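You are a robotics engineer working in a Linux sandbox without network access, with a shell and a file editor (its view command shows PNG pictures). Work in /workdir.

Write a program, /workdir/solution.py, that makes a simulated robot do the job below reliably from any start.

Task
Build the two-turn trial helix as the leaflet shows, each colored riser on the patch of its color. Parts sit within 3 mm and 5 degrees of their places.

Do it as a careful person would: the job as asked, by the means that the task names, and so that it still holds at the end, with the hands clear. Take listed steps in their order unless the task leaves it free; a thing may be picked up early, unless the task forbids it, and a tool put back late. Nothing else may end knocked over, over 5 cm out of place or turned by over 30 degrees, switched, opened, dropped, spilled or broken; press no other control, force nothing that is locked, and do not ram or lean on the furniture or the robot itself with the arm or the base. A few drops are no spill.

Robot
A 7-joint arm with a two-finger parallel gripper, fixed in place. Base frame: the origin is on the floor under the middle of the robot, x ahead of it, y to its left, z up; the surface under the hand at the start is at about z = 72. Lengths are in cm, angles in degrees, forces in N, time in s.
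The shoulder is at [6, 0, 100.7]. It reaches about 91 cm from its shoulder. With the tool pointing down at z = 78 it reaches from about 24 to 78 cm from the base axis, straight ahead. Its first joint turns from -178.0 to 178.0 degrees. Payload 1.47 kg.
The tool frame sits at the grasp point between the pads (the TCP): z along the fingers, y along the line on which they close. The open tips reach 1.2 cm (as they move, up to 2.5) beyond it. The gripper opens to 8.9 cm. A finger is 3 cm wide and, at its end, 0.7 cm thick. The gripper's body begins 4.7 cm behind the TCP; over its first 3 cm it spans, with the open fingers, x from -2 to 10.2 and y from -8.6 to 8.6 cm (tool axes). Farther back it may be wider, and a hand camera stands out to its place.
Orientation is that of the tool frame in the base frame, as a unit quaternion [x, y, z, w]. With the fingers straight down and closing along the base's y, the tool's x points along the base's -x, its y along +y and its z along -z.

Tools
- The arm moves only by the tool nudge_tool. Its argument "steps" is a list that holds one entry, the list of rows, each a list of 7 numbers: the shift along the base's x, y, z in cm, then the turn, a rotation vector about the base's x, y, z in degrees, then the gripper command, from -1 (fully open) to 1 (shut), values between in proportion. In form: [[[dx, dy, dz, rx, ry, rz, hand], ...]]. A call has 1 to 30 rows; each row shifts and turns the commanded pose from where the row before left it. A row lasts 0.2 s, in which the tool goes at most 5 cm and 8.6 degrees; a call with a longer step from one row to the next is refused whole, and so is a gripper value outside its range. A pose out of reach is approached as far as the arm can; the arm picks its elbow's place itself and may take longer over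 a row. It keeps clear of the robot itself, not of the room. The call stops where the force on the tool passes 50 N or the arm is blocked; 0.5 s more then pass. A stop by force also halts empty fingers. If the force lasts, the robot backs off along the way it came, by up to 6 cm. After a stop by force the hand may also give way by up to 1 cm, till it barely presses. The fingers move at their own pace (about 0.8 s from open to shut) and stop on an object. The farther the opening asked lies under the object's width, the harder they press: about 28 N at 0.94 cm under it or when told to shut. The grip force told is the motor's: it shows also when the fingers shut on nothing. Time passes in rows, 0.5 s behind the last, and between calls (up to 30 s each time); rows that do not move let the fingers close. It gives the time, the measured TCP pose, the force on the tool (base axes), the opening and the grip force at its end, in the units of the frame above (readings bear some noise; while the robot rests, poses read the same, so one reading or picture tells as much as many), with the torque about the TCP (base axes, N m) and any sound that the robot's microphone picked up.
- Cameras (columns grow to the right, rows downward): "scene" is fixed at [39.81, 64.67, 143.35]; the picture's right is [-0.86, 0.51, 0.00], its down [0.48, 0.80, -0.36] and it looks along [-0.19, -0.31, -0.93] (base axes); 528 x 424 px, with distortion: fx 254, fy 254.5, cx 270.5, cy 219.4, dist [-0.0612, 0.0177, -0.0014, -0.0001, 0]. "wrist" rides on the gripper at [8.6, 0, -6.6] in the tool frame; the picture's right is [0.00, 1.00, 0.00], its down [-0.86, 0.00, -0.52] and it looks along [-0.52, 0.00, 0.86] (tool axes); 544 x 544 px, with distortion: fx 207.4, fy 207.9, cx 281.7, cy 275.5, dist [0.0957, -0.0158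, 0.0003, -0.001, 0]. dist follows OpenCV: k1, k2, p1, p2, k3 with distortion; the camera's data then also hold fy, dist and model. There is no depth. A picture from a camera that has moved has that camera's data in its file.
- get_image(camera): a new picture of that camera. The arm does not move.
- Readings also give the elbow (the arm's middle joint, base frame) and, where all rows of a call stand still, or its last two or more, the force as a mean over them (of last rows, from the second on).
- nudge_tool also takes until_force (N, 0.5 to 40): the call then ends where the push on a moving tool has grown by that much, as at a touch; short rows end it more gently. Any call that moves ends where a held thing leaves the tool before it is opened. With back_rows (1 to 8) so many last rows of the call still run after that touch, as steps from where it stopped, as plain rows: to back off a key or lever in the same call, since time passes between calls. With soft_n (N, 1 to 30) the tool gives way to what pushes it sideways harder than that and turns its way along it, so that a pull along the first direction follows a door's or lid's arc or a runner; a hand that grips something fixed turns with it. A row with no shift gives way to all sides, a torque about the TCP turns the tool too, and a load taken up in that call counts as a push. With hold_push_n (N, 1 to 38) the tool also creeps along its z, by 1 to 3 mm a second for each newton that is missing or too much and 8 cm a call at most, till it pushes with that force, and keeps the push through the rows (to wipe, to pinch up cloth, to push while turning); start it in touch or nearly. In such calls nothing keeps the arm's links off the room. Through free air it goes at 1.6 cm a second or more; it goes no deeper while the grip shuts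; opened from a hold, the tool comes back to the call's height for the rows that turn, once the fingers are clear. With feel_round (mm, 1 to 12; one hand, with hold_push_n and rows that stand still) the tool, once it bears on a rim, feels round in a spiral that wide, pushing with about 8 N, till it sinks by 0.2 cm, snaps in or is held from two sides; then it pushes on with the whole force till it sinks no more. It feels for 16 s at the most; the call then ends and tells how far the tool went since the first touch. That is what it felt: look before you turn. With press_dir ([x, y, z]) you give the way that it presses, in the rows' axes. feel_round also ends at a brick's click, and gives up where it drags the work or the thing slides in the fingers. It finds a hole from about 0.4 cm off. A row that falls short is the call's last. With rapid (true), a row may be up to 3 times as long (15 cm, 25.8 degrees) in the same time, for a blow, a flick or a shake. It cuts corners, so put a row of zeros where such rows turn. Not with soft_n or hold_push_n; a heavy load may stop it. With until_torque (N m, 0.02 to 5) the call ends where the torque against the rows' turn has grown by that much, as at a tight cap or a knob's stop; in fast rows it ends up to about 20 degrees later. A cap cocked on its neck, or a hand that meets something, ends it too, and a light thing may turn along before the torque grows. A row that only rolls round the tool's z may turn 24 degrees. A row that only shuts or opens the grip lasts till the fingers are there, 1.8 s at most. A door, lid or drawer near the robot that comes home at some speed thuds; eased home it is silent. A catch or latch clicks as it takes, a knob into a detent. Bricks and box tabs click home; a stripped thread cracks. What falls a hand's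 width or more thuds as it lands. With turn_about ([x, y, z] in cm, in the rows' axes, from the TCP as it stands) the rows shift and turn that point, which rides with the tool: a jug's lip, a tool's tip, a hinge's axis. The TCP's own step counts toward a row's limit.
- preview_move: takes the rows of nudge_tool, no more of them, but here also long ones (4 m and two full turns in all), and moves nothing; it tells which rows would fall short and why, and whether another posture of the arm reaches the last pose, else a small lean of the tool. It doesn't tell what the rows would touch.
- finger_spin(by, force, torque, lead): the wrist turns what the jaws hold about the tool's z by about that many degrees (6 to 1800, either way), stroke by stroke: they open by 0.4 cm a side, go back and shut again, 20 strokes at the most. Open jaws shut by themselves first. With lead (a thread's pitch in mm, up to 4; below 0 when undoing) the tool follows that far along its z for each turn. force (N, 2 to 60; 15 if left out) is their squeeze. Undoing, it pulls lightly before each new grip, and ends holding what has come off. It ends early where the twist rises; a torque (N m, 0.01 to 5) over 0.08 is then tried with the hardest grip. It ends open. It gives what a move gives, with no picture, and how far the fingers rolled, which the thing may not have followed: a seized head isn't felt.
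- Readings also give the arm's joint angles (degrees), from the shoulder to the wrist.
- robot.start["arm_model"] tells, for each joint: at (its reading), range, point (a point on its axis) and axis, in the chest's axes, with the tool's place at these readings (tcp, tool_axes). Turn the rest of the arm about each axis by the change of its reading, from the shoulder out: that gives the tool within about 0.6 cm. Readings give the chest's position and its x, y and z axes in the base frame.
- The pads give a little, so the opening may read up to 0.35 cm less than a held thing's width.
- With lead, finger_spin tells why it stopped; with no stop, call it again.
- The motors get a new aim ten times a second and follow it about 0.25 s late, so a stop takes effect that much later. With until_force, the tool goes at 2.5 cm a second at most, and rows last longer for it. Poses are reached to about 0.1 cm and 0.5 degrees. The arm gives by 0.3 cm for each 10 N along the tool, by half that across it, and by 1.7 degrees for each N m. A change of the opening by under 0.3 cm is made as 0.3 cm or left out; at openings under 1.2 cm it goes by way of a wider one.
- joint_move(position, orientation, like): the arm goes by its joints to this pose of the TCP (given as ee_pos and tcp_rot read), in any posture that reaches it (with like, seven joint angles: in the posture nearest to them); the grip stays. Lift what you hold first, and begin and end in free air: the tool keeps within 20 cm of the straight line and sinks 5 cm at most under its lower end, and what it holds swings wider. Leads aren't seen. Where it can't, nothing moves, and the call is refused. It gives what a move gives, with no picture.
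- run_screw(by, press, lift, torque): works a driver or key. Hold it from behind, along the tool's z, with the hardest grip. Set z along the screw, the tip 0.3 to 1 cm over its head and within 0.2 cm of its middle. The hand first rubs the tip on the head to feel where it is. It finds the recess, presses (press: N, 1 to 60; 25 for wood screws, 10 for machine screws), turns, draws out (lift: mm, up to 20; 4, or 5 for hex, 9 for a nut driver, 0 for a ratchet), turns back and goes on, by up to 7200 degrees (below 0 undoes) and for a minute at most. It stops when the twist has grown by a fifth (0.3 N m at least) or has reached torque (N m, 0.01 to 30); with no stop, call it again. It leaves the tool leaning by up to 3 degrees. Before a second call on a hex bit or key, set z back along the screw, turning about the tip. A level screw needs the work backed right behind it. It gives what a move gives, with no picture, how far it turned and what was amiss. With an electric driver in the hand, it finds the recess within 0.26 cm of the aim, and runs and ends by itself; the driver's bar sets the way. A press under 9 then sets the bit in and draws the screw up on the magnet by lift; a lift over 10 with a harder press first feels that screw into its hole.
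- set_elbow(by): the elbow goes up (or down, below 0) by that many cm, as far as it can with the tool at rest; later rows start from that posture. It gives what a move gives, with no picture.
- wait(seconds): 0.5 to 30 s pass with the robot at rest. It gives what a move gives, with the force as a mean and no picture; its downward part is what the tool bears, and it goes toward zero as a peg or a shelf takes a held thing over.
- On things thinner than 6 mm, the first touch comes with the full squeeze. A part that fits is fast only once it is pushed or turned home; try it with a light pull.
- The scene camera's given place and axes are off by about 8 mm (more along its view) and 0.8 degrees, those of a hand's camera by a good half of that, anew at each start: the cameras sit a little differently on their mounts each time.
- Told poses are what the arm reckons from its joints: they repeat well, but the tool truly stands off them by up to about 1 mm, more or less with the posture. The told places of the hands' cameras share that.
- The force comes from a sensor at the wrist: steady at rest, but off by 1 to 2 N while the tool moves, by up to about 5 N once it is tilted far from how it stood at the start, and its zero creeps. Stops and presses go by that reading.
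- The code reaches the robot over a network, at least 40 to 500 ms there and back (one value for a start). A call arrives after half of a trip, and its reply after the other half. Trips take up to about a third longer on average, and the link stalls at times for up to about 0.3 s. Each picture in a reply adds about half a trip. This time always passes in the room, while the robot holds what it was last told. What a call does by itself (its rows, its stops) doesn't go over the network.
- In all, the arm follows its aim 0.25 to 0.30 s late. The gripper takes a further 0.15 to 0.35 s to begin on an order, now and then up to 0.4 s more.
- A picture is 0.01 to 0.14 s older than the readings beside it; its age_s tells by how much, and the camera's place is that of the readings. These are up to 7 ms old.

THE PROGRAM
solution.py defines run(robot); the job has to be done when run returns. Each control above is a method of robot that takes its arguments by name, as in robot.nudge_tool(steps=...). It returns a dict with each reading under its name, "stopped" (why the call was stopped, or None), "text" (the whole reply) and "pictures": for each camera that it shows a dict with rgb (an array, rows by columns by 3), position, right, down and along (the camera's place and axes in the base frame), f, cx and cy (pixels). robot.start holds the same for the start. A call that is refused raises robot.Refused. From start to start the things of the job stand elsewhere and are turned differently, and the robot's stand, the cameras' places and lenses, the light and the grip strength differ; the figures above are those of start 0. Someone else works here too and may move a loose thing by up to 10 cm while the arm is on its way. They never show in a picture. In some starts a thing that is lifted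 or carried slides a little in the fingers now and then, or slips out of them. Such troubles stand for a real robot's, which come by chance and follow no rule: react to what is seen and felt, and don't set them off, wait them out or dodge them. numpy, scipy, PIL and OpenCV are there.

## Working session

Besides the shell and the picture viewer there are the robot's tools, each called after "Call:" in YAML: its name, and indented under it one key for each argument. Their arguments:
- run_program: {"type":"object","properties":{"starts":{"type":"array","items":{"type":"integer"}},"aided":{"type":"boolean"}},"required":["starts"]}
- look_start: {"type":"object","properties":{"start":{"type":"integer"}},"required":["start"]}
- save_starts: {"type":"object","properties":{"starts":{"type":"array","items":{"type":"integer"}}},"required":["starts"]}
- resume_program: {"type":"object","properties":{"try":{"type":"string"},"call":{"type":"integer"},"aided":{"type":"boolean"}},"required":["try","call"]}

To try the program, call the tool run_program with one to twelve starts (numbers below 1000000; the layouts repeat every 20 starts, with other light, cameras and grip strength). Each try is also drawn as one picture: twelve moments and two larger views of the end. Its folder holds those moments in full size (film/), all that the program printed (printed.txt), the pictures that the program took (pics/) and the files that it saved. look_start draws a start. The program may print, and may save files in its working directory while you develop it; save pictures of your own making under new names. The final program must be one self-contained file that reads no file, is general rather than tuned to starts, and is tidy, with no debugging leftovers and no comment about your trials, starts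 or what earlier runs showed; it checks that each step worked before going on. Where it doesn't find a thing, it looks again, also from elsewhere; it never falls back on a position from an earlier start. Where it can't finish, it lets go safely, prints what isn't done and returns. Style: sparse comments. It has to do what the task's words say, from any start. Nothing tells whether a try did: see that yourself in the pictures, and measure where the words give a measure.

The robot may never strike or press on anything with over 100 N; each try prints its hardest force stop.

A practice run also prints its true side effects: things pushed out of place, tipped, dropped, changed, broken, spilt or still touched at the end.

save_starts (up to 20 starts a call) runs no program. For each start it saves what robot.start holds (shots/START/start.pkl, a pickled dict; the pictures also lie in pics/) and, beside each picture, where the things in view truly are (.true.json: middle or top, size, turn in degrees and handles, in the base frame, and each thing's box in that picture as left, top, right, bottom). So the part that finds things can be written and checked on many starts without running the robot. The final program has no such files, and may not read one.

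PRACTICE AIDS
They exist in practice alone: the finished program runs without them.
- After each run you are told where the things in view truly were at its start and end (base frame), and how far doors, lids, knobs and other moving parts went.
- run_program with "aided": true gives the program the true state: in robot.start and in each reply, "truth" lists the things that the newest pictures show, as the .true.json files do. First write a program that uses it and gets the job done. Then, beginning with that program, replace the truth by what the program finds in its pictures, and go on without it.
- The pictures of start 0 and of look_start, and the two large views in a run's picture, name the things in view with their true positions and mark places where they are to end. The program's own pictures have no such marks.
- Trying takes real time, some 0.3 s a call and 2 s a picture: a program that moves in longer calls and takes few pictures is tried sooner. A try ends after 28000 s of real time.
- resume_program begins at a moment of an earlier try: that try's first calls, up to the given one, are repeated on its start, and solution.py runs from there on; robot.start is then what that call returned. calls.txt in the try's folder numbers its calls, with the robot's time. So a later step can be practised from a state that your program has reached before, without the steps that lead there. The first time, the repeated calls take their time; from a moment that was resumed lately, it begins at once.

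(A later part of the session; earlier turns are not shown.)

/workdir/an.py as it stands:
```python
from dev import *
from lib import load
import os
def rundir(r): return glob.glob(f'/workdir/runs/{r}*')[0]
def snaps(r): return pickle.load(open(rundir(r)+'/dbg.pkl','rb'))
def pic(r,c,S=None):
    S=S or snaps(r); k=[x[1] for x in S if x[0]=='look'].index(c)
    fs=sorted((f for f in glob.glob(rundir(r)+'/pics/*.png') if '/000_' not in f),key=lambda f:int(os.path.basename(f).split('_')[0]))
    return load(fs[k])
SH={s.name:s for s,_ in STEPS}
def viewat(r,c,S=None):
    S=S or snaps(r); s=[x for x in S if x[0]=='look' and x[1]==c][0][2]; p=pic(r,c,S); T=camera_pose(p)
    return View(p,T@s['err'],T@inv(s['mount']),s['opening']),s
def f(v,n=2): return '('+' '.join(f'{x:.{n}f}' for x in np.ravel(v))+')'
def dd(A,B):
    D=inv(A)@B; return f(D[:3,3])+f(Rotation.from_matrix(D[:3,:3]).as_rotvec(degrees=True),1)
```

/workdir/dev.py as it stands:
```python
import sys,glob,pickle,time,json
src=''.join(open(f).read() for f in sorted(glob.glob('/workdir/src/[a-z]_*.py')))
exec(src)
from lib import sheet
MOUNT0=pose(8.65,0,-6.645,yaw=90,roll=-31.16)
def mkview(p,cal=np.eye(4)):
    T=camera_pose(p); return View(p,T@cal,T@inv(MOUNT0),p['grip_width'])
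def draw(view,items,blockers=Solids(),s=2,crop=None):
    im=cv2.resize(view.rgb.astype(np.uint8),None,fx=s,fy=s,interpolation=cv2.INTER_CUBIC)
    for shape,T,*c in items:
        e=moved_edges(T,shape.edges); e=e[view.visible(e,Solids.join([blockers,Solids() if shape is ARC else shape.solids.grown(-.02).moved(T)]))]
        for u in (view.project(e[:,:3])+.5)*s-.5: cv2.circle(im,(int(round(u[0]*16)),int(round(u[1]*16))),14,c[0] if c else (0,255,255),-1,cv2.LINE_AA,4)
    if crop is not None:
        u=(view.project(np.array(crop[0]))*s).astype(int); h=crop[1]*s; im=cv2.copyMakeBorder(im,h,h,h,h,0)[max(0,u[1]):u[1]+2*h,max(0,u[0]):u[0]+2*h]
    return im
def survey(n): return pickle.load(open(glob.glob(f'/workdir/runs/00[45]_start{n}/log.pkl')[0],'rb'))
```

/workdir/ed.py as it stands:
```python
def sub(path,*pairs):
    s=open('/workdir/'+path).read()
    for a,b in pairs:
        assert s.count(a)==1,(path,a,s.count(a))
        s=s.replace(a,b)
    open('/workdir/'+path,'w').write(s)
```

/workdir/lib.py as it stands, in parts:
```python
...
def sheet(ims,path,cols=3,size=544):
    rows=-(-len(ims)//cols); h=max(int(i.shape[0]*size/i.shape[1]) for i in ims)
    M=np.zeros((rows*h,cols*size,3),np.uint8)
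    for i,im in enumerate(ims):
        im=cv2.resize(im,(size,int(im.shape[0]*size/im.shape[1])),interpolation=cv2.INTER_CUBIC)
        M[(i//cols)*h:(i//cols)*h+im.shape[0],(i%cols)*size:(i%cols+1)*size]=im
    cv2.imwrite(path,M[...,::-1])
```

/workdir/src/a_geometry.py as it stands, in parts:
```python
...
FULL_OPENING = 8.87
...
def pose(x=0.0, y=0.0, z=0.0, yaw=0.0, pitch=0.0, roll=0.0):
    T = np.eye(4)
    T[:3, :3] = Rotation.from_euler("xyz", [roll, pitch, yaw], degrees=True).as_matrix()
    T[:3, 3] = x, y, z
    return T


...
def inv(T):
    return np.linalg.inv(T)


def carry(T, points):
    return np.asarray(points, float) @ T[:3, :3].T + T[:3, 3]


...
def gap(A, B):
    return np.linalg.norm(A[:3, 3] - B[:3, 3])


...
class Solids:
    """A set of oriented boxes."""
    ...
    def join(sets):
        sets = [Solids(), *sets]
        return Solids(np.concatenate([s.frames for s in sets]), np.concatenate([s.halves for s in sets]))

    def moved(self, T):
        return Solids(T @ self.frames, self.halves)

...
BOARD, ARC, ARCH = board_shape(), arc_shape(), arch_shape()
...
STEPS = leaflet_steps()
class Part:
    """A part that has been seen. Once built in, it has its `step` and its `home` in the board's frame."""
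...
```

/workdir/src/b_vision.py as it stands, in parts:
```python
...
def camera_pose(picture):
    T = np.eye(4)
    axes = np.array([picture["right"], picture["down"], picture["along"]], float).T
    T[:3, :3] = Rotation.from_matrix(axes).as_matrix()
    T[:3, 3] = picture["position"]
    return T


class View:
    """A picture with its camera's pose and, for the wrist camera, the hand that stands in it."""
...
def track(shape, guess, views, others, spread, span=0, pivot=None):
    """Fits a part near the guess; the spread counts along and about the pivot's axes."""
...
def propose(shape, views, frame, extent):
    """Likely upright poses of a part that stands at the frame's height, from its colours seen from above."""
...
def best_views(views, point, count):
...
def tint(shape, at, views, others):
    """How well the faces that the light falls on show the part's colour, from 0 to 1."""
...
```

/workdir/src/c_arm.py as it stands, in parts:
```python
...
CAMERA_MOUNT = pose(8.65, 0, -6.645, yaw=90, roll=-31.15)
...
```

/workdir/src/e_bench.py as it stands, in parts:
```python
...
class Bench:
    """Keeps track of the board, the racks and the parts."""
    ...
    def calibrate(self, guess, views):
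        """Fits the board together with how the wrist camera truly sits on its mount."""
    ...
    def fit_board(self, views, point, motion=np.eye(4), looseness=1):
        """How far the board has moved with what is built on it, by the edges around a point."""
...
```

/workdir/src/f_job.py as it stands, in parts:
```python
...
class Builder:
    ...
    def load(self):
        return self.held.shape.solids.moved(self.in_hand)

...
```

```bash
cd /workdir && export OMP_NUM_THREADS=1 OPENBLAS_NUM_THREADS=1 && cat > t_end.py <<'E'
# independent look at feeder and bumper in final-build runs: python3 t_end.py RUN start:x,y,yaw ...
from an import *
class A: pass
def run_views(r):
    fs=sorted((f for f in glob.glob(rundir(r)+'/pics/*_wrist.png') if '/000_' not in f),key=lambda f:int(os.path.basename(f).split('_')[0]))
    return fs
ims=[]
for arg in sys.argv[2:]:
    st,rest=arg.split(':'); x,y,yaw=map(float,rest.split(','))   # true board middle and the direction to the red riser
    r=f'{sys.argv[1]}_start{st}'; fs=run_views(r); board=pose(x,y,72.9,yaw)
    js=[json.load(open(f[:-4]+'.json')) for f in fs]
    tools=[camera_pose(j)@inv(CAMERA_MOUNT) for j in js]
    def view(i,op=FULL_OPENING): p=load(fs[i]); return View(p,camera_pose(p),tools[i],op)
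    # calibrate on the first near views
    arm=A(); arm.mount_error=np.eye(4); b=Bench(arm); vs=[view(i) for i in range(14)]
    assert b.calibrate(board,vs[:4]); b.calibrate(b.board,vs); err=arm.mount_error
    def cview(i): v=view(i); v.camera=v.camera@err; return v
    P=[Part(s,b.board@h) for s,h in STEPS]
    for n in (7,18):
        shape,home=STEPS[n]; at=b.board@home
        if n==18: cand=list(range(len(fs)-7,len(fs))); others=Solids.join([p.solids for p in P[:18]])
        else:
            others=Solids.join([p.solids for p in P[:7]])
            near=[i for i in range(30,len(fs)) if 3<tools[i][2,3]-at[2,3]<11 and np.linalg.norm(tools[i][:2,3]-at[:2,3])<4]
            sc=[(lambda s:s.score*tint(shape,s.at,[v],others)*(s.count>40))(track(shape,at,[v],others,(.1,.1,.1,1,1,3),8)) for v in map(cview,near)]
            cand=[near[int(np.argmax(sc))]]
        vs=[cview(i) for i in cand]; vs=best_views(vs,at[:3,3],4) if n==18 else vs
        s=track(shape,at,vs,others,(.3,.3,.3 if n==18 else .05,1,1,6),8)
        print(st,shape.name[:6],'%.2f/%d'%(s.score,s.count),dd(at,s.at))
        v=vs[0]; c=np.linalg.norm(v.camera[:3,3]-at[:3,3]); h=int(900/c)
        im=draw(v,[],s=3,crop=(at[:3,3],h)).copy(); im=cv2.resize(im,(256,256),interpolation=cv2.INTER_AREA); cv2.putText(im,st,(3,14),0,.5,(255,255,0),1); ims.append(im)
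sheet(ims,'v/a.png',6,256)
E
python3 t_end.py 024 100:42.9,31.0,180 101:38.6,33.8,183 102:43.9,30.4,181 103:43.1,37.5,180 104:49.2,23.1,181 105:38.9,33.6,182 106:50.3,23.3,181 107:47.8,33.9,178 108:51.1,29.6,91 109:48,33.5,272 110:51,29.9,180 111:46.7,34,180
```

```text
100 feeder 0.80/107 (-0.06 0.10 -0.00)(0.0 0.0 -0.4)
100 track  0.70/451 (-0.09 -0.12 0.08)(0.1 -0.5 0.2)
101 feeder 0.91/107 (0.01 -0.10 -0.01)(0.1 -0.0 0.1)
101 track  0.81/345 (-0.04 -0.14 -0.05)(0.3 -0.2 -0.1)
102 feeder 0.75/107 (-0.05 -0.10 -0.01)(0.2 -0.0 -0.7)
102 track  0.64/445 (-0.10 -0.15 -0.00)(0.6 -0.3 -0.4)
103 feeder 0.88/107 (0.09 0.17 -0.00)(0.2 0.0 -0.4)
103 track  0.54/386 (-0.04 -0.17 0.04)(0.2 0.1 -0.5)
104 feeder 0.90/107 (0.08 -0.40 -0.02)(0.0 -0.0 0.6)
104 track  0.69/344 (-0.02 -0.51 -0.15)(0.2 0.4 -0.1)
105 feeder 0.83/107 (0.01 -0.05 -0.00)(0.2 -0.1 1.2)
105 track  0.69/450 (-0.07 0.01 0.01)(0.4 -0.1 0.2)
106 feeder 0.87/85 (-0.01 0.09 -0.01)(-0.1 0.0 0.2)
106 track  0.66/429 (-0.16 0.02 -0.01)(0.3 0.1 0.1)
107 feeder 0.69/107 (0.34 -0.14 0.00)(-0.1 0.1 0.5)
107 track  0.67/397 (0.22 -0.28 0.22)(0.2 0.3 -0.3)
108 feeder 0.89/89 (0.52 0.18 -0.01)(-0.0 0.1 0.4)
108 track  0.31/246 (-0.15 -0.07 -0.45)(-0.0 -0.1 -2.9)
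109 feeder 0.91/87 (-0.05 0.03 -0.01)(-0.2 0.1 0.8)
109 track  0.74/437 (-0.08 0.19 0.05)(0.2 -0.1 -0.0)
110 feeder 0.83/107 (0.05 -0.09 -0.02)(0.1 0.0 0.4)
110 track  0.73/380 (-0.08 -0.07 -0.10)(0.0 -0.3 -0.3)
111 feeder 0.80/107 (0.27 -0.12 -0.01)(-0.1 0.0 -0.4)
111 track  0.52/347 (0.36 -0.16 -0.18)(-0.1 0.0 -0.1)
```

```bash
cd /workdir && export OMP_NUM_THREADS=1 OPENBLAS_NUM_THREADS=1 && python3 - <<'E'
from ed import sub
sub('t_end.py',
("        s=track(shape,at,vs,others,(.3","""        b.parts=[Part(p.shape,p.at) for p in P[:n]]
        for k,p in enumerate(b.parts): p.step=k
        m=b.fit_board(vs,at[:3,3],looseness=2); print('     board shift',f(carry(m.at,at[:3,3])-at[:3,3]),'%.2f'%m.score,'board vs truth',dd(board,b.board),dd(np.eye(4),err)); at=m.at@at; others=others.moved(m.at)
        s=track(shape,at,vs,others,(.3"""))
E
python3 t_end.py 024 100:42.9,31.0,180 101:38.6,33.8,183 102:43.9,30.4,181 103:43.1,37.5,180 104:49.2,23.1,181 105:38.9,33.6,182 106:50.3,23.3,181 107:47.8,33.9,178 108:51.1,29.6,91 109:48,33.5,272 110:51,29.9,180 111:46.7,34,180
```

```text
     board shift (0.02 0.01 0.11) 0.66 board vs truth (0.17 0.08 -0.05)(0.0 0.0 -0.7) (-0.16 -0.16 -0.20)(0.1 -0.2 0.3)
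100 feeder 0.76/107 (-0.02 0.02 -0.01)(0.1 -0.0 -0.2)
     board shift (0.04 0.11 0.01) 0.56 board vs truth (0.17 0.08 -0.05)(0.0 0.0 -0.7) (-0.16 -0.16 -0.20)(0.1 -0.2 0.3)
100 track  0.70/452 (-0.06 -0.01 0.07)(0.1 -0.4 0.3)
     board shift (0.04 0.03 0.01) 0.63 board vs truth (-0.10 -0.06 -0.04)(0.0 0.0 0.2) (0.63 -0.18 0.37)(-0.2 -0.5 0.4)
101 feeder 0.91/107 (0.05 -0.08 -0.01)(0.1 -0.0 0.3)
     board shift (0.07 0.10 0.01) 0.60 board vs truth (-0.10 -0.06 -0.04)(0.0 0.0 0.2) (0.63 -0.18 0.37)(-0.2 -0.5 0.4)
101 track  0.81/336 (0.03 -0.04 -0.06)(0.3 -0.2 -0.1)
     board shift (0.05 0.11 0.06) 0.59 board vs truth (0.04 0.11 -0.04)(0.0 0.0 0.5) (-0.19 -0.19 -0.41)(-0.1 0.0 -0.2)
102 feeder 0.72/107 (-0.00 -0.04 -0.01)(0.2 -0.0 -0.3)
     board shift (0.06 0.08 0.01) 0.53 board vs truth (0.04 0.11 -0.04)(0.0 0.0 0.5) (-0.19 -0.19 -0.41)(-0.1 0.0 -0.2)
102 track  0.62/448 (-0.04 -0.08 -0.00)(0.4 -0.3 -0.4)
     board shift (-0.04 -0.15 0.07) 0.62 board vs truth (-0.02 0.02 -0.28)(0.0 0.0 -0.4) (-0.36 -0.05 0.35)(-0.1 1.2 1.1)
103 feeder 0.87/107 (0.06 -0.02 -0.01)(0.2 -0.0 -0.4)
     board shift (0.10 0.00 0.03) 0.48 board vs truth (-0.02 0.02 -0.28)(0.0 0.0 -0.4) (-0.36 -0.05 0.35)(-0.1 1.2 1.1)
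103 track  0.57/357 (-0.14 -0.12 -0.16)(-0.3 -0.4 -0.7)
     board shift (-0.06 0.26 -0.11) 0.65 board vs truth (0.26 0.28 0.10)(0.0 0.0 0.3) (-0.76 -0.20 0.06)(0.5 -0.1 0.2)
104 feeder 0.93/107 (0.03 -0.07 -0.00)(-0.0 0.0 0.7)
     board shift (0.04 0.62 -0.07) 0.55 board vs truth (0.26 0.28 0.10)(0.0 0.0 0.3) (-0.76 -0.20 0.06)(0.5 -0.1 0.2)
104 track  0.69/386 (0.04 0.09 -0.08)(-0.0 0.4 -0.1)
     board shift (-0.00 0.01 0.03) 0.62 board vs truth (0.05 0.01 0.10)(0.0 0.0 0.1) (-0.26 -0.22 0.12)(-0.4 -0.2 0.1)
105 feeder 0.82/107 (0.01 -0.06 -0.01)(0.2 -0.1 1.1)
     board shift (0.07 -0.04 -0.01) 0.52 board vs truth (0.05 0.01 0.10)(0.0 0.0 0.1) (-0.26 -0.22 0.12)(-0.4 -0.2 0.1)
105 track  0.69/447 (-0.00 -0.03 0.02)(0.4 -0.1 0.1)
     board shift (0.04 0.02 -0.02) 0.67 board vs truth (0.07 -0.03 0.13)(0.0 0.0 -0.3) (-0.11 -0.19 -0.19)(-0.6 0.3 -0.4)
106 feeder 0.87/85 (0.02 0.10 -0.01)(-0.1 0.1 0.2)
     board shift (0.03 0.02 -0.03) 0.58 board vs truth (0.07 -0.03 0.13)(0.0 0.0 -0.3) (-0.11 -0.19 -0.19)(-0.6 0.3 -0.4)
106 track  0.66/432 (-0.13 0.05 0.02)(0.3 0.1 0.0)
     board shift (-0.31 0.33 0.38) 0.73 board vs truth (0.01 0.34 0.07)(0.0 0.0 0.1) (-0.63 0.07 -0.76)(0.0 -0.2 -0.4)
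107 feeder 0.87/107 (0.05 -0.06 -0.00)(-0.2 -0.0 0.1)
     board shift (-0.25 0.31 0.36) 0.60 board vs truth (0.01 0.34 0.07)(0.0 0.0 0.1) (-0.63 0.07 -0.76)(0.0 -0.2 -0.4)
107 track  0.72/378 (-0.04 0.00 0.02)(-0.1 0.4 -0.4)
     board shift (-0.18 0.48 0.09) 0.59 board vs truth (-0.28 -0.56 0.17)(0.0 0.0 0.4) (0.20 1.16 0.52)(0.6 -0.4 -1.0)
108 feeder 0.88/86 (0.04 0.07 -0.01)(0.1 0.0 0.1)
     board shift (-0.66 -0.17 -0.15) 0.50 board vs truth (-0.28 -0.56 0.17)(0.0 0.0 0.4) (0.20 1.16 0.52)(0.6 -0.4 -1.0)
108 track  0.55/358 (-0.11 -0.02 0.08)(0.3 -0.4 -0.5)
     board shift (0.02 0.02 -0.00) 0.75 board vs truth (-0.07 0.14 0.04)(0.0 0.0 -0.2) (-0.49 -0.16 0.91)(0.4 -0.1 0.2)
109 feeder 0.91/87 (-0.03 0.01 -0.01)(-0.2 0.1 0.6)
     board shift (0.13 0.07 0.02) 0.57 board vs truth (-0.07 0.14 0.04)(0.0 0.0 -0.2) (-0.49 -0.16 0.91)(0.4 -0.1 0.2)
109 track  0.75/423 (-0.01 0.05 0.03)(0.2 -0.1 -0.3)
     board shift (-0.01 0.09 0.04) 0.67 board vs truth (-0.01 0.10 0.06)(0.0 0.0 -0.1) (0.02 0.25 0.41)(0.2 -0.1 0.1)
110 feeder 0.80/107 (0.03 -0.02 -0.01)(0.1 0.0 0.4)
     board shift (0.06 0.07 -0.01) 0.57 board vs truth (-0.01 0.10 0.06)(0.0 0.0 -0.1) (0.02 0.25 0.41)(0.2 -0.1 0.1)
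110 track  0.73/378 (-0.02 -0.01 -0.09)(0.0 -0.3 -0.2)
     board shift (-0.23 -0.01 -0.12) 0.67 board vs truth (-0.45 0.22 0.64)(0.0 0.0 -0.2) (-0.13 0.52 0.02)(-0.4 -0.4 0.4)
111 feeder 0.84/107 (0.04 -0.05 -0.01)(0.0 -0.0 -0.0)
     board shift (-0.45 -0.10 -0.24) 0.47 board vs truth (-0.45 0.22 0.64)(0.0 0.0 -0.2) (-0.13 0.52 0.02)(-0.4 -0.4 0.4)
111 track  0.53/393 (-0.08 -0.26 0.05)(-0.2 -0.1 0.2)
```

View /workdir/v/a.png

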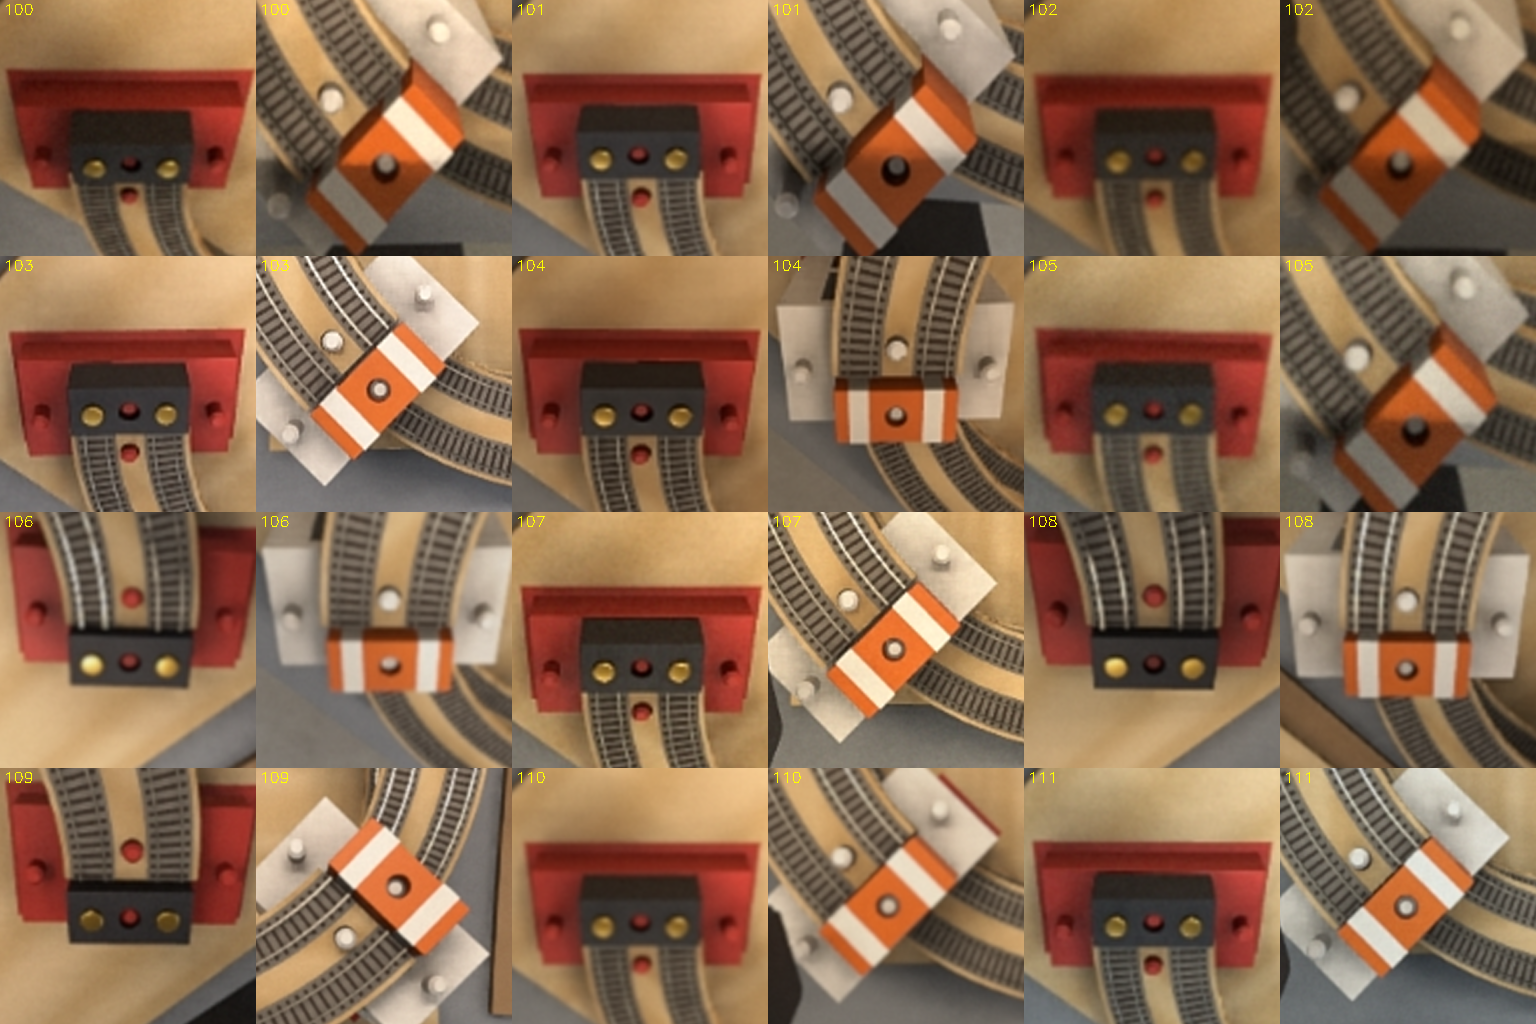

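```bash
cd /workdir && export OMP_NUM_THREADS=1 OPENBLAS_NUM_THREADS=1 && cat > t_cal.py <<'E'
from an import *
class A: pass
for arg in sys.argv[2:]:
    st,rest=arg.split(':'); x,y,yaw=map(float,rest.split(','))
    r=f'{sys.argv[1]}_start{st}'; board=pose(x,y,72.9,yaw)
    fs=sorted((f for f in glob.glob(rundir(r)+'/pics/*_wrist.png') if '/000_' not in f),key=lambda f:int(os.path.basename(f).split('_')[0]))
    def view(i): p=load(fs[i]); T=camera_pose(p); return View(p,T,T@inv(CAMERA_MOUNT))
    arm=A(); arm.mount_error=np.eye(4); b=Bench(arm); vs=[view(i) for i in range(14)]
    guess=next(propose(BOARD,vs[:4],pose(x+.3,y-.2,72.9),(12,12)))
    import builtins
    sc=[]; _fit=fit
    def spy(*a,**k): r=_fit(*a,**k); sc.append(r[1]); return r
    Bench.calibrate.__globals__['fit']=spy
    b.calibrate(guess,vs[:4]); b1,e1=b.board,arm.mount_error
    for v in vs[4:]: v.camera=v.camera@e1
    b.calibrate(b.board,vs); Bench.calibrate.__globals__['fit']=_fit
    print(st,'guess',dd(board,guess),'| %.2f'%sc[0],dd(board,b1),'| %.2f'%sc[1],dd(board,b.board),dd(np.eye(4),arm.mount_error))
E
python3 t_cal.py 024 100:42.9,31.0,180 101:38.6,33.8,183 102:43.9,30.4,181 103:43.1,37.5,180 104:49.2,23.1,181 105:38.9,33.6,182 106:50.3,23.3,181 107:47.8,33.9,178 108:51.1,29.6,91 109:48,33.5,272 110:51,29.9,180 111:46.7,34,180
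```

```text
100 guess (0.01 0.51 0.00)(0.0 0.0 0.0) | 0.86 (0.14 0.07 -0.01)(0.0 0.0 -0.3) | 0.84 (0.14 0.06 0.02)(0.0 0.0 -0.3) (-0.25 -0.18 -0.23)(0.0 0.2 -0.0)
101 guess (-0.00 -0.19 0.00)(0.0 0.0 1.0) | 0.81 (-0.12 -0.05 0.02)(0.0 0.0 0.1) | 0.82 (-0.13 -0.05 0.04)(0.0 0.0 0.2) (0.67 -0.22 0.26)(-0.4 -0.6 0.3)
102 guess (0.01 0.51 0.00)(0.0 0.0 3.0) | 0.80 (0.04 0.11 -0.04)(0.0 0.0 0.5) | 0.77 (0.04 0.11 0.01)(0.0 0.0 0.3) (-0.18 -0.20 -0.47)(-0.1 -0.1 0.0)
103 guess (0.01 -0.19 0.00)(0.0 0.0 0.0) | 0.83 (-0.05 0.08 -0.10)(0.0 0.0 -0.4) | 0.82 (-0.06 0.07 -0.08)(0.0 0.0 -0.0) (-0.08 0.09 0.09)(0.1 0.7 0.5)
104 guess (0.01 0.51 0.00)(0.0 0.0 -1.0) | 0.83 (0.07 -0.02 -0.06)(0.0 0.0 0.3) | 0.83 (0.05 -0.02 0.01)(0.0 0.0 0.4) (-0.41 -0.30 0.02)(0.2 -0.0 0.1)
105 guess (0.02 0.51 0.00)(0.0 0.0 2.0) | 0.82 (0.06 -0.01 0.04)(0.0 0.0 0.3) | 0.81 (0.05 -0.00 0.06)(0.0 0.0 0.4) (-0.30 -0.21 0.17)(-0.4 -0.0 -0.1)
106 guess (0.00 -0.19 0.00)(0.0 0.0 -1.0) | 0.83 (0.10 -0.04 0.02)(0.0 0.0 -0.5) | 0.82 (0.09 -0.04 0.02)(0.0 0.0 -0.4) (-0.11 -0.15 -0.05)(-0.4 0.2 -0.3)
107 guess (-0.01 0.51 0.00)(0.0 0.0 -2.0) | 0.85 (0.06 0.21 0.07)(0.0 0.0 -0.1) | 0.85 (0.06 0.21 0.03)(0.0 0.0 0.1) (-0.39 0.01 -0.34)(0.1 -0.1 -0.3)
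108 guess (0.18 -0.70 0.00)(0.0 0.0 1.0) | 0.82 (-0.07 0.02 0.06)(0.0 0.0 0.2) | 0.83 (-0.07 0.01 0.06)(0.0 0.0 0.4) (-0.20 0.65 0.34)(0.2 -0.1 -0.6)
109 guess (0.53 0.68 0.00)(0.0 0.0 -0.0) | 0.81 (-0.07 0.15 0.04)(0.0 0.0 -0.2) | 0.80 (-0.06 0.14 0.09)(0.0 0.0 -0.5) (-0.47 -0.15 0.85)(0.4 -0.3 0.4)
110 guess (0.01 -0.19 0.00)(0.0 0.0 0.0) | 0.82 (0.00 0.10 0.08)(0.0 0.0 -0.3) | 0.82 (0.00 0.10 0.08)(0.0 0.0 -0.2) (0.09 0.23 0.37)(0.1 -0.3 0.2)
111 guess (-0.69 -0.19 0.00)(0.0 0.0 0.0) | 0.79 (-0.08 0.13 0.11)(0.0 0.0 -0.4) | 0.80 (-0.11 0.11 0.12)(0.0 0.0 -0.1) (-0.25 0.21 0.29)(-0.5 -0.1 0.1)
```

```bash
cd /workdir && export OMP_NUM_THREADS=1 OPENBLAS_NUM_THREADS=1 && cat > t_cal2.py <<'E'
from an import *
class A: pass
rng=np.random.default_rng(1)
for arg in sys.argv[2:]:
    st,rest=arg.split(':'); x,y,yaw=map(float,rest.split(','))
    r=f'{sys.argv[1]}_start{st}'; board=pose(x,y,72.9,yaw)
    fs=sorted((f for f in glob.glob(rundir(r)+'/pics/*_wrist.png') if '/000_' not in f),key=lambda f:int(os.path.basename(f).split('_')[0]))
    P=[load(fs[i]) for i in range(14)]; out=[]
    for k in range(10):
        vs=[View(p,camera_pose(p),camera_pose(p)@inv(CAMERA_MOUNT)) for p in P]
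        arm=A(); arm.mount_error=np.eye(4); b=Bench(arm)
        guess=board if k==0 else next(propose(BOARD,vs[:4],pose(x+rng.uniform(-1,1),y+rng.uniform(-1,1),72.9),(12,12)))@pose(*rng.normal(0,.2,2),yaw=rng.normal(0,1))
        sc=[]; _fit=fit
        def spy(*a,**k): r=_fit(*a,**k); sc.append(r[1]); return r
        Bench.calibrate.__globals__['fit']=spy
        if b.calibrate(guess,vs[:4]):
            for v in vs[4:]: v.camera=v.camera@arm.mount_error
            b.calibrate(b.board,vs); out.append('%.2f>%.2f:%.2f'%(sc[0],sc[1],gap(board,b.board)))
        else: out.append('FAIL%.2f'%sc[0])
        Bench.calibrate.__globals__['fit']=_fit
    print(st,*out)
E
python3 t_cal2.py 024 100:42.9,31.0,180 101:38.6,33.8,183 102:43.9,30.4,181 103:43.1,37.5,180 104:49.2,23.1,181 105:38.9,33.6,182 > /tmp/c1.txt & python3 t_cal2.py 024 106:50.3,23.3,181 107:47.8,33.9,178 108:51.1,29.6,91 109:48,33.5,272 110:51,29.9,180 111:46.7,34,180; wait; cat /tmp/c1.txt
```

```text
106 0.82>0.82:0.11 0.82>0.82:0.11 0.82>0.82:0.11 0.82>0.82:0.11 0.82>0.82:0.11 0.82>0.82:0.11 0.82>0.82:0.11 0.81>0.82:0.11 0.82>0.82:0.11 0.83>0.82:0.11
107 0.85>0.85:0.22 0.85>0.85:0.22 0.85>0.85:0.22 0.85>0.85:0.22 0.85>0.85:0.22 0.85>0.85:0.22 0.85>0.85:0.22 0.85>0.85:0.22 0.85>0.85:0.22 0.85>0.85:0.22
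108 0.82>0.83:0.09 0.82>0.83:0.09 0.83>0.83:0.09 0.81>0.83:0.09 0.81>0.83:0.09 0.82>0.83:0.09 0.82>0.83:0.09 0.80>0.83:0.09 0.83>0.83:0.09 0.83>0.83:0.09
109 0.80>0.80:0.18 0.81>0.80:0.18 0.81>0.80:0.18 0.81>0.80:0.18 0.82>0.80:0.18 0.80>0.80:0.18 0.81>0.80:0.18 0.81>0.80:0.18 0.82>0.80:0.18 0.81>0.80:0.18
110 0.82>0.82:0.13 0.81>0.82:0.13 0.82>0.82:0.13 0.82>0.82:0.13 0.81>0.82:0.13 0.82>0.82:0.13 0.81>0.82:0.13 0.82>0.82:0.13 0.81>0.82:0.13 0.82>0.82:0.13
111 0.79>0.80:0.20 0.79>0.80:0.20 0.79>0.80:0.20 0.79>0.80:0.20 0.79>0.80:0.20 0.79>0.80:0.20 0.79>0.80:0.20 0.79>0.80:0.20 0.79>0.80:0.20 0.79>0.80:0.20
100 0.85>0.84:0.15 0.85>0.84:0.15 0.86>0.84:0.15 0.86>0.84:0.15 0.86>0.84:0.15 0.85>0.84:0.15 0.85>0.84:0.15 0.86>0.84:0.15 0.86>0.84:0.15 0.85>0.84:0.15
101 0.81>0.82:0.14 0.81>0.82:0.14 0.80>0.82:0.14 0.80>0.82:0.14 0.81>0.82:0.14 0.81>0.82:0.14 0.81>0.82:0.14 0.81>0.82:0.14 0.81>0.82:0.14 0.80>0.82:0.14
102 0.80>0.77:0.12 0.79>0.77:0.12 0.80>0.77:0.12 0.79>0.77:0.12 0.80>0.77:0.12 0.80>0.77:0.12 0.80>0.77:0.12 0.78>0.77:0.12 0.80>0.77:0.12 0.80>0.77:0.12
103 0.83>0.82:0.12 0.83>0.82:0.12 0.83>0.82:0.12 0.83>0.82:0.12 0.83>0.82:0.12 0.82>0.82:0.12 0.82>0.82:0.12 0.83>0.82:0.12 0.83>0.82:0.12 0.82>0.82:0.12
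104 0.84>0.83:0.05 0.81>0.83:0.05 0.84>0.83:0.05 0.84>0.83:0.05 0.83>0.83:0.05 0.83>0.83:0.05 0.83>0.83:0.05 0.83>0.83:0.05 0.84>0.83:0.05 0.83>0.83:0.05
105 0.83>0.81:0.08 0.83>0.81:0.08 0.82>0.81:0.08 0.82>0.81:0.08 0.82>0.81:0.08 0.82>0.81:0.08 0.82>0.81:0.08 0.83>0.81:0.08 0.82>0.81:0.08 0.83>0.81:0.08
```

```bash
cd /workdir && export OMP_NUM_THREADS=1 OPENBLAS_NUM_THREADS=1 && python3 - <<'E'
from ed import sub
sub('t_end.py',("    assert b.calibrate(board,vs[:4]); b.calibrate","    assert b.calibrate(board,vs[:4])\n    for v in vs[4:]: v.camera=v.camera@arm.mount_error\n    b.calibrate"),
("print('     board shift',f(carry(m.at,at[:3,3])-at[:3,3]),'%.2f'%m.score,'board vs truth',dd(board,b.board),dd(np.eye(4),err)); ",""))
E
python3 t_end.py 024 100:42.9,31.0,180 101:38.6,33.8,183 102:43.9,30.4,181 103:43.1,37.5,180 104:49.2,23.1,181 105:38.9,33.6,182 106:50.3,23.3,181 107:47.8,33.9,178 108:51.1,29.6,91 109:48,33.5,272 110:51,29.9,180 111:46.7,34,180
python3 - <<'E'
from an import *
r='024_start108'
fs=sorted((f for f in glob.glob(rundir(r)+'/pics/*_wrist.png') if '/000_' not in f),key=lambda f:int(os.path.basename(f).split('_')[0]))
ims=[]
for f_ in fs[-26:-6]:
    p=load(f_); im=p['rgb'].copy(); cv2.putText(im,os.path.basename(f_)[:3],(5,25),0,.8,(255,255,0),2); ims.append(im)
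sheet(ims,'v/b.png',5,380)
E
```

```text
100 feeder 0.76/107 (-0.03 -0.00 -0.01)(0.1 -0.0 -0.3)
100 track  0.75/451 (-0.04 -0.01 -0.02)(0.5 -0.1 0.3)
101 feeder 0.91/107 (0.04 -0.07 -0.01)(0.1 -0.0 0.3)
101 track  0.81/348 (0.01 -0.06 -0.02)(0.3 -0.1 -0.3)
102 feeder 0.72/107 (0.00 -0.04 -0.01)(0.2 -0.0 -0.4)
102 track  0.65/449 (-0.03 -0.05 -0.02)(0.5 -0.3 -0.5)
103 feeder 0.89/107 (0.03 0.01 -0.01)(0.2 -0.0 -0.1)
103 track  0.81/395 (0.01 -0.06 -0.01)(0.2 -0.0 -0.5)
104 feeder 0.93/107 (-0.00 -0.09 -0.00)(0.1 0.0 0.6)
104 track  0.80/415 (-0.01 0.08 -0.04)(0.6 0.2 -0.3)
105 feeder 0.82/107 (0.02 -0.06 -0.01)(0.2 -0.1 1.1)
105 track  0.70/441 (0.01 0.00 -0.03)(0.1 0.1 -0.1)
106 feeder 0.88/86 (0.03 0.08 -0.00)(-0.1 0.1 0.2)
106 track  0.68/430 (-0.10 0.06 -0.03)(0.7 -0.0 0.7)
107 feeder 0.87/107 (0.05 -0.07 -0.00)(-0.1 -0.0 -0.0)
107 track  0.86/371 (-0.01 -0.03 -0.02)(-0.1 0.1 -0.1)
108 feeder 0.91/86 (0.03 0.05 -0.00)(-0.1 -0.0 0.0)
108 track  0.79/349 (-0.04 -0.02 -0.05)(0.2 0.2 -0.2)
109 feeder 0.91/86 (-0.03 0.01 -0.00)(-0.2 0.1 0.6)
109 track  0.78/424 (-0.00 0.07 -0.01)(0.6 -0.1 0.1)
110 feeder 0.81/107 (0.02 -0.02 -0.01)(0.1 0.0 0.5)
110 track  0.74/382 (-0.05 -0.01 -0.05)(-0.1 -0.3 -0.2)
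111 feeder 0.84/107 (0.03 -0.04 -0.00)(0.0 -0.0 0.1)
111 track  0.78/384 (-0.06 -0.02 -0.01)(-0.1 -0.1 0.4)
```

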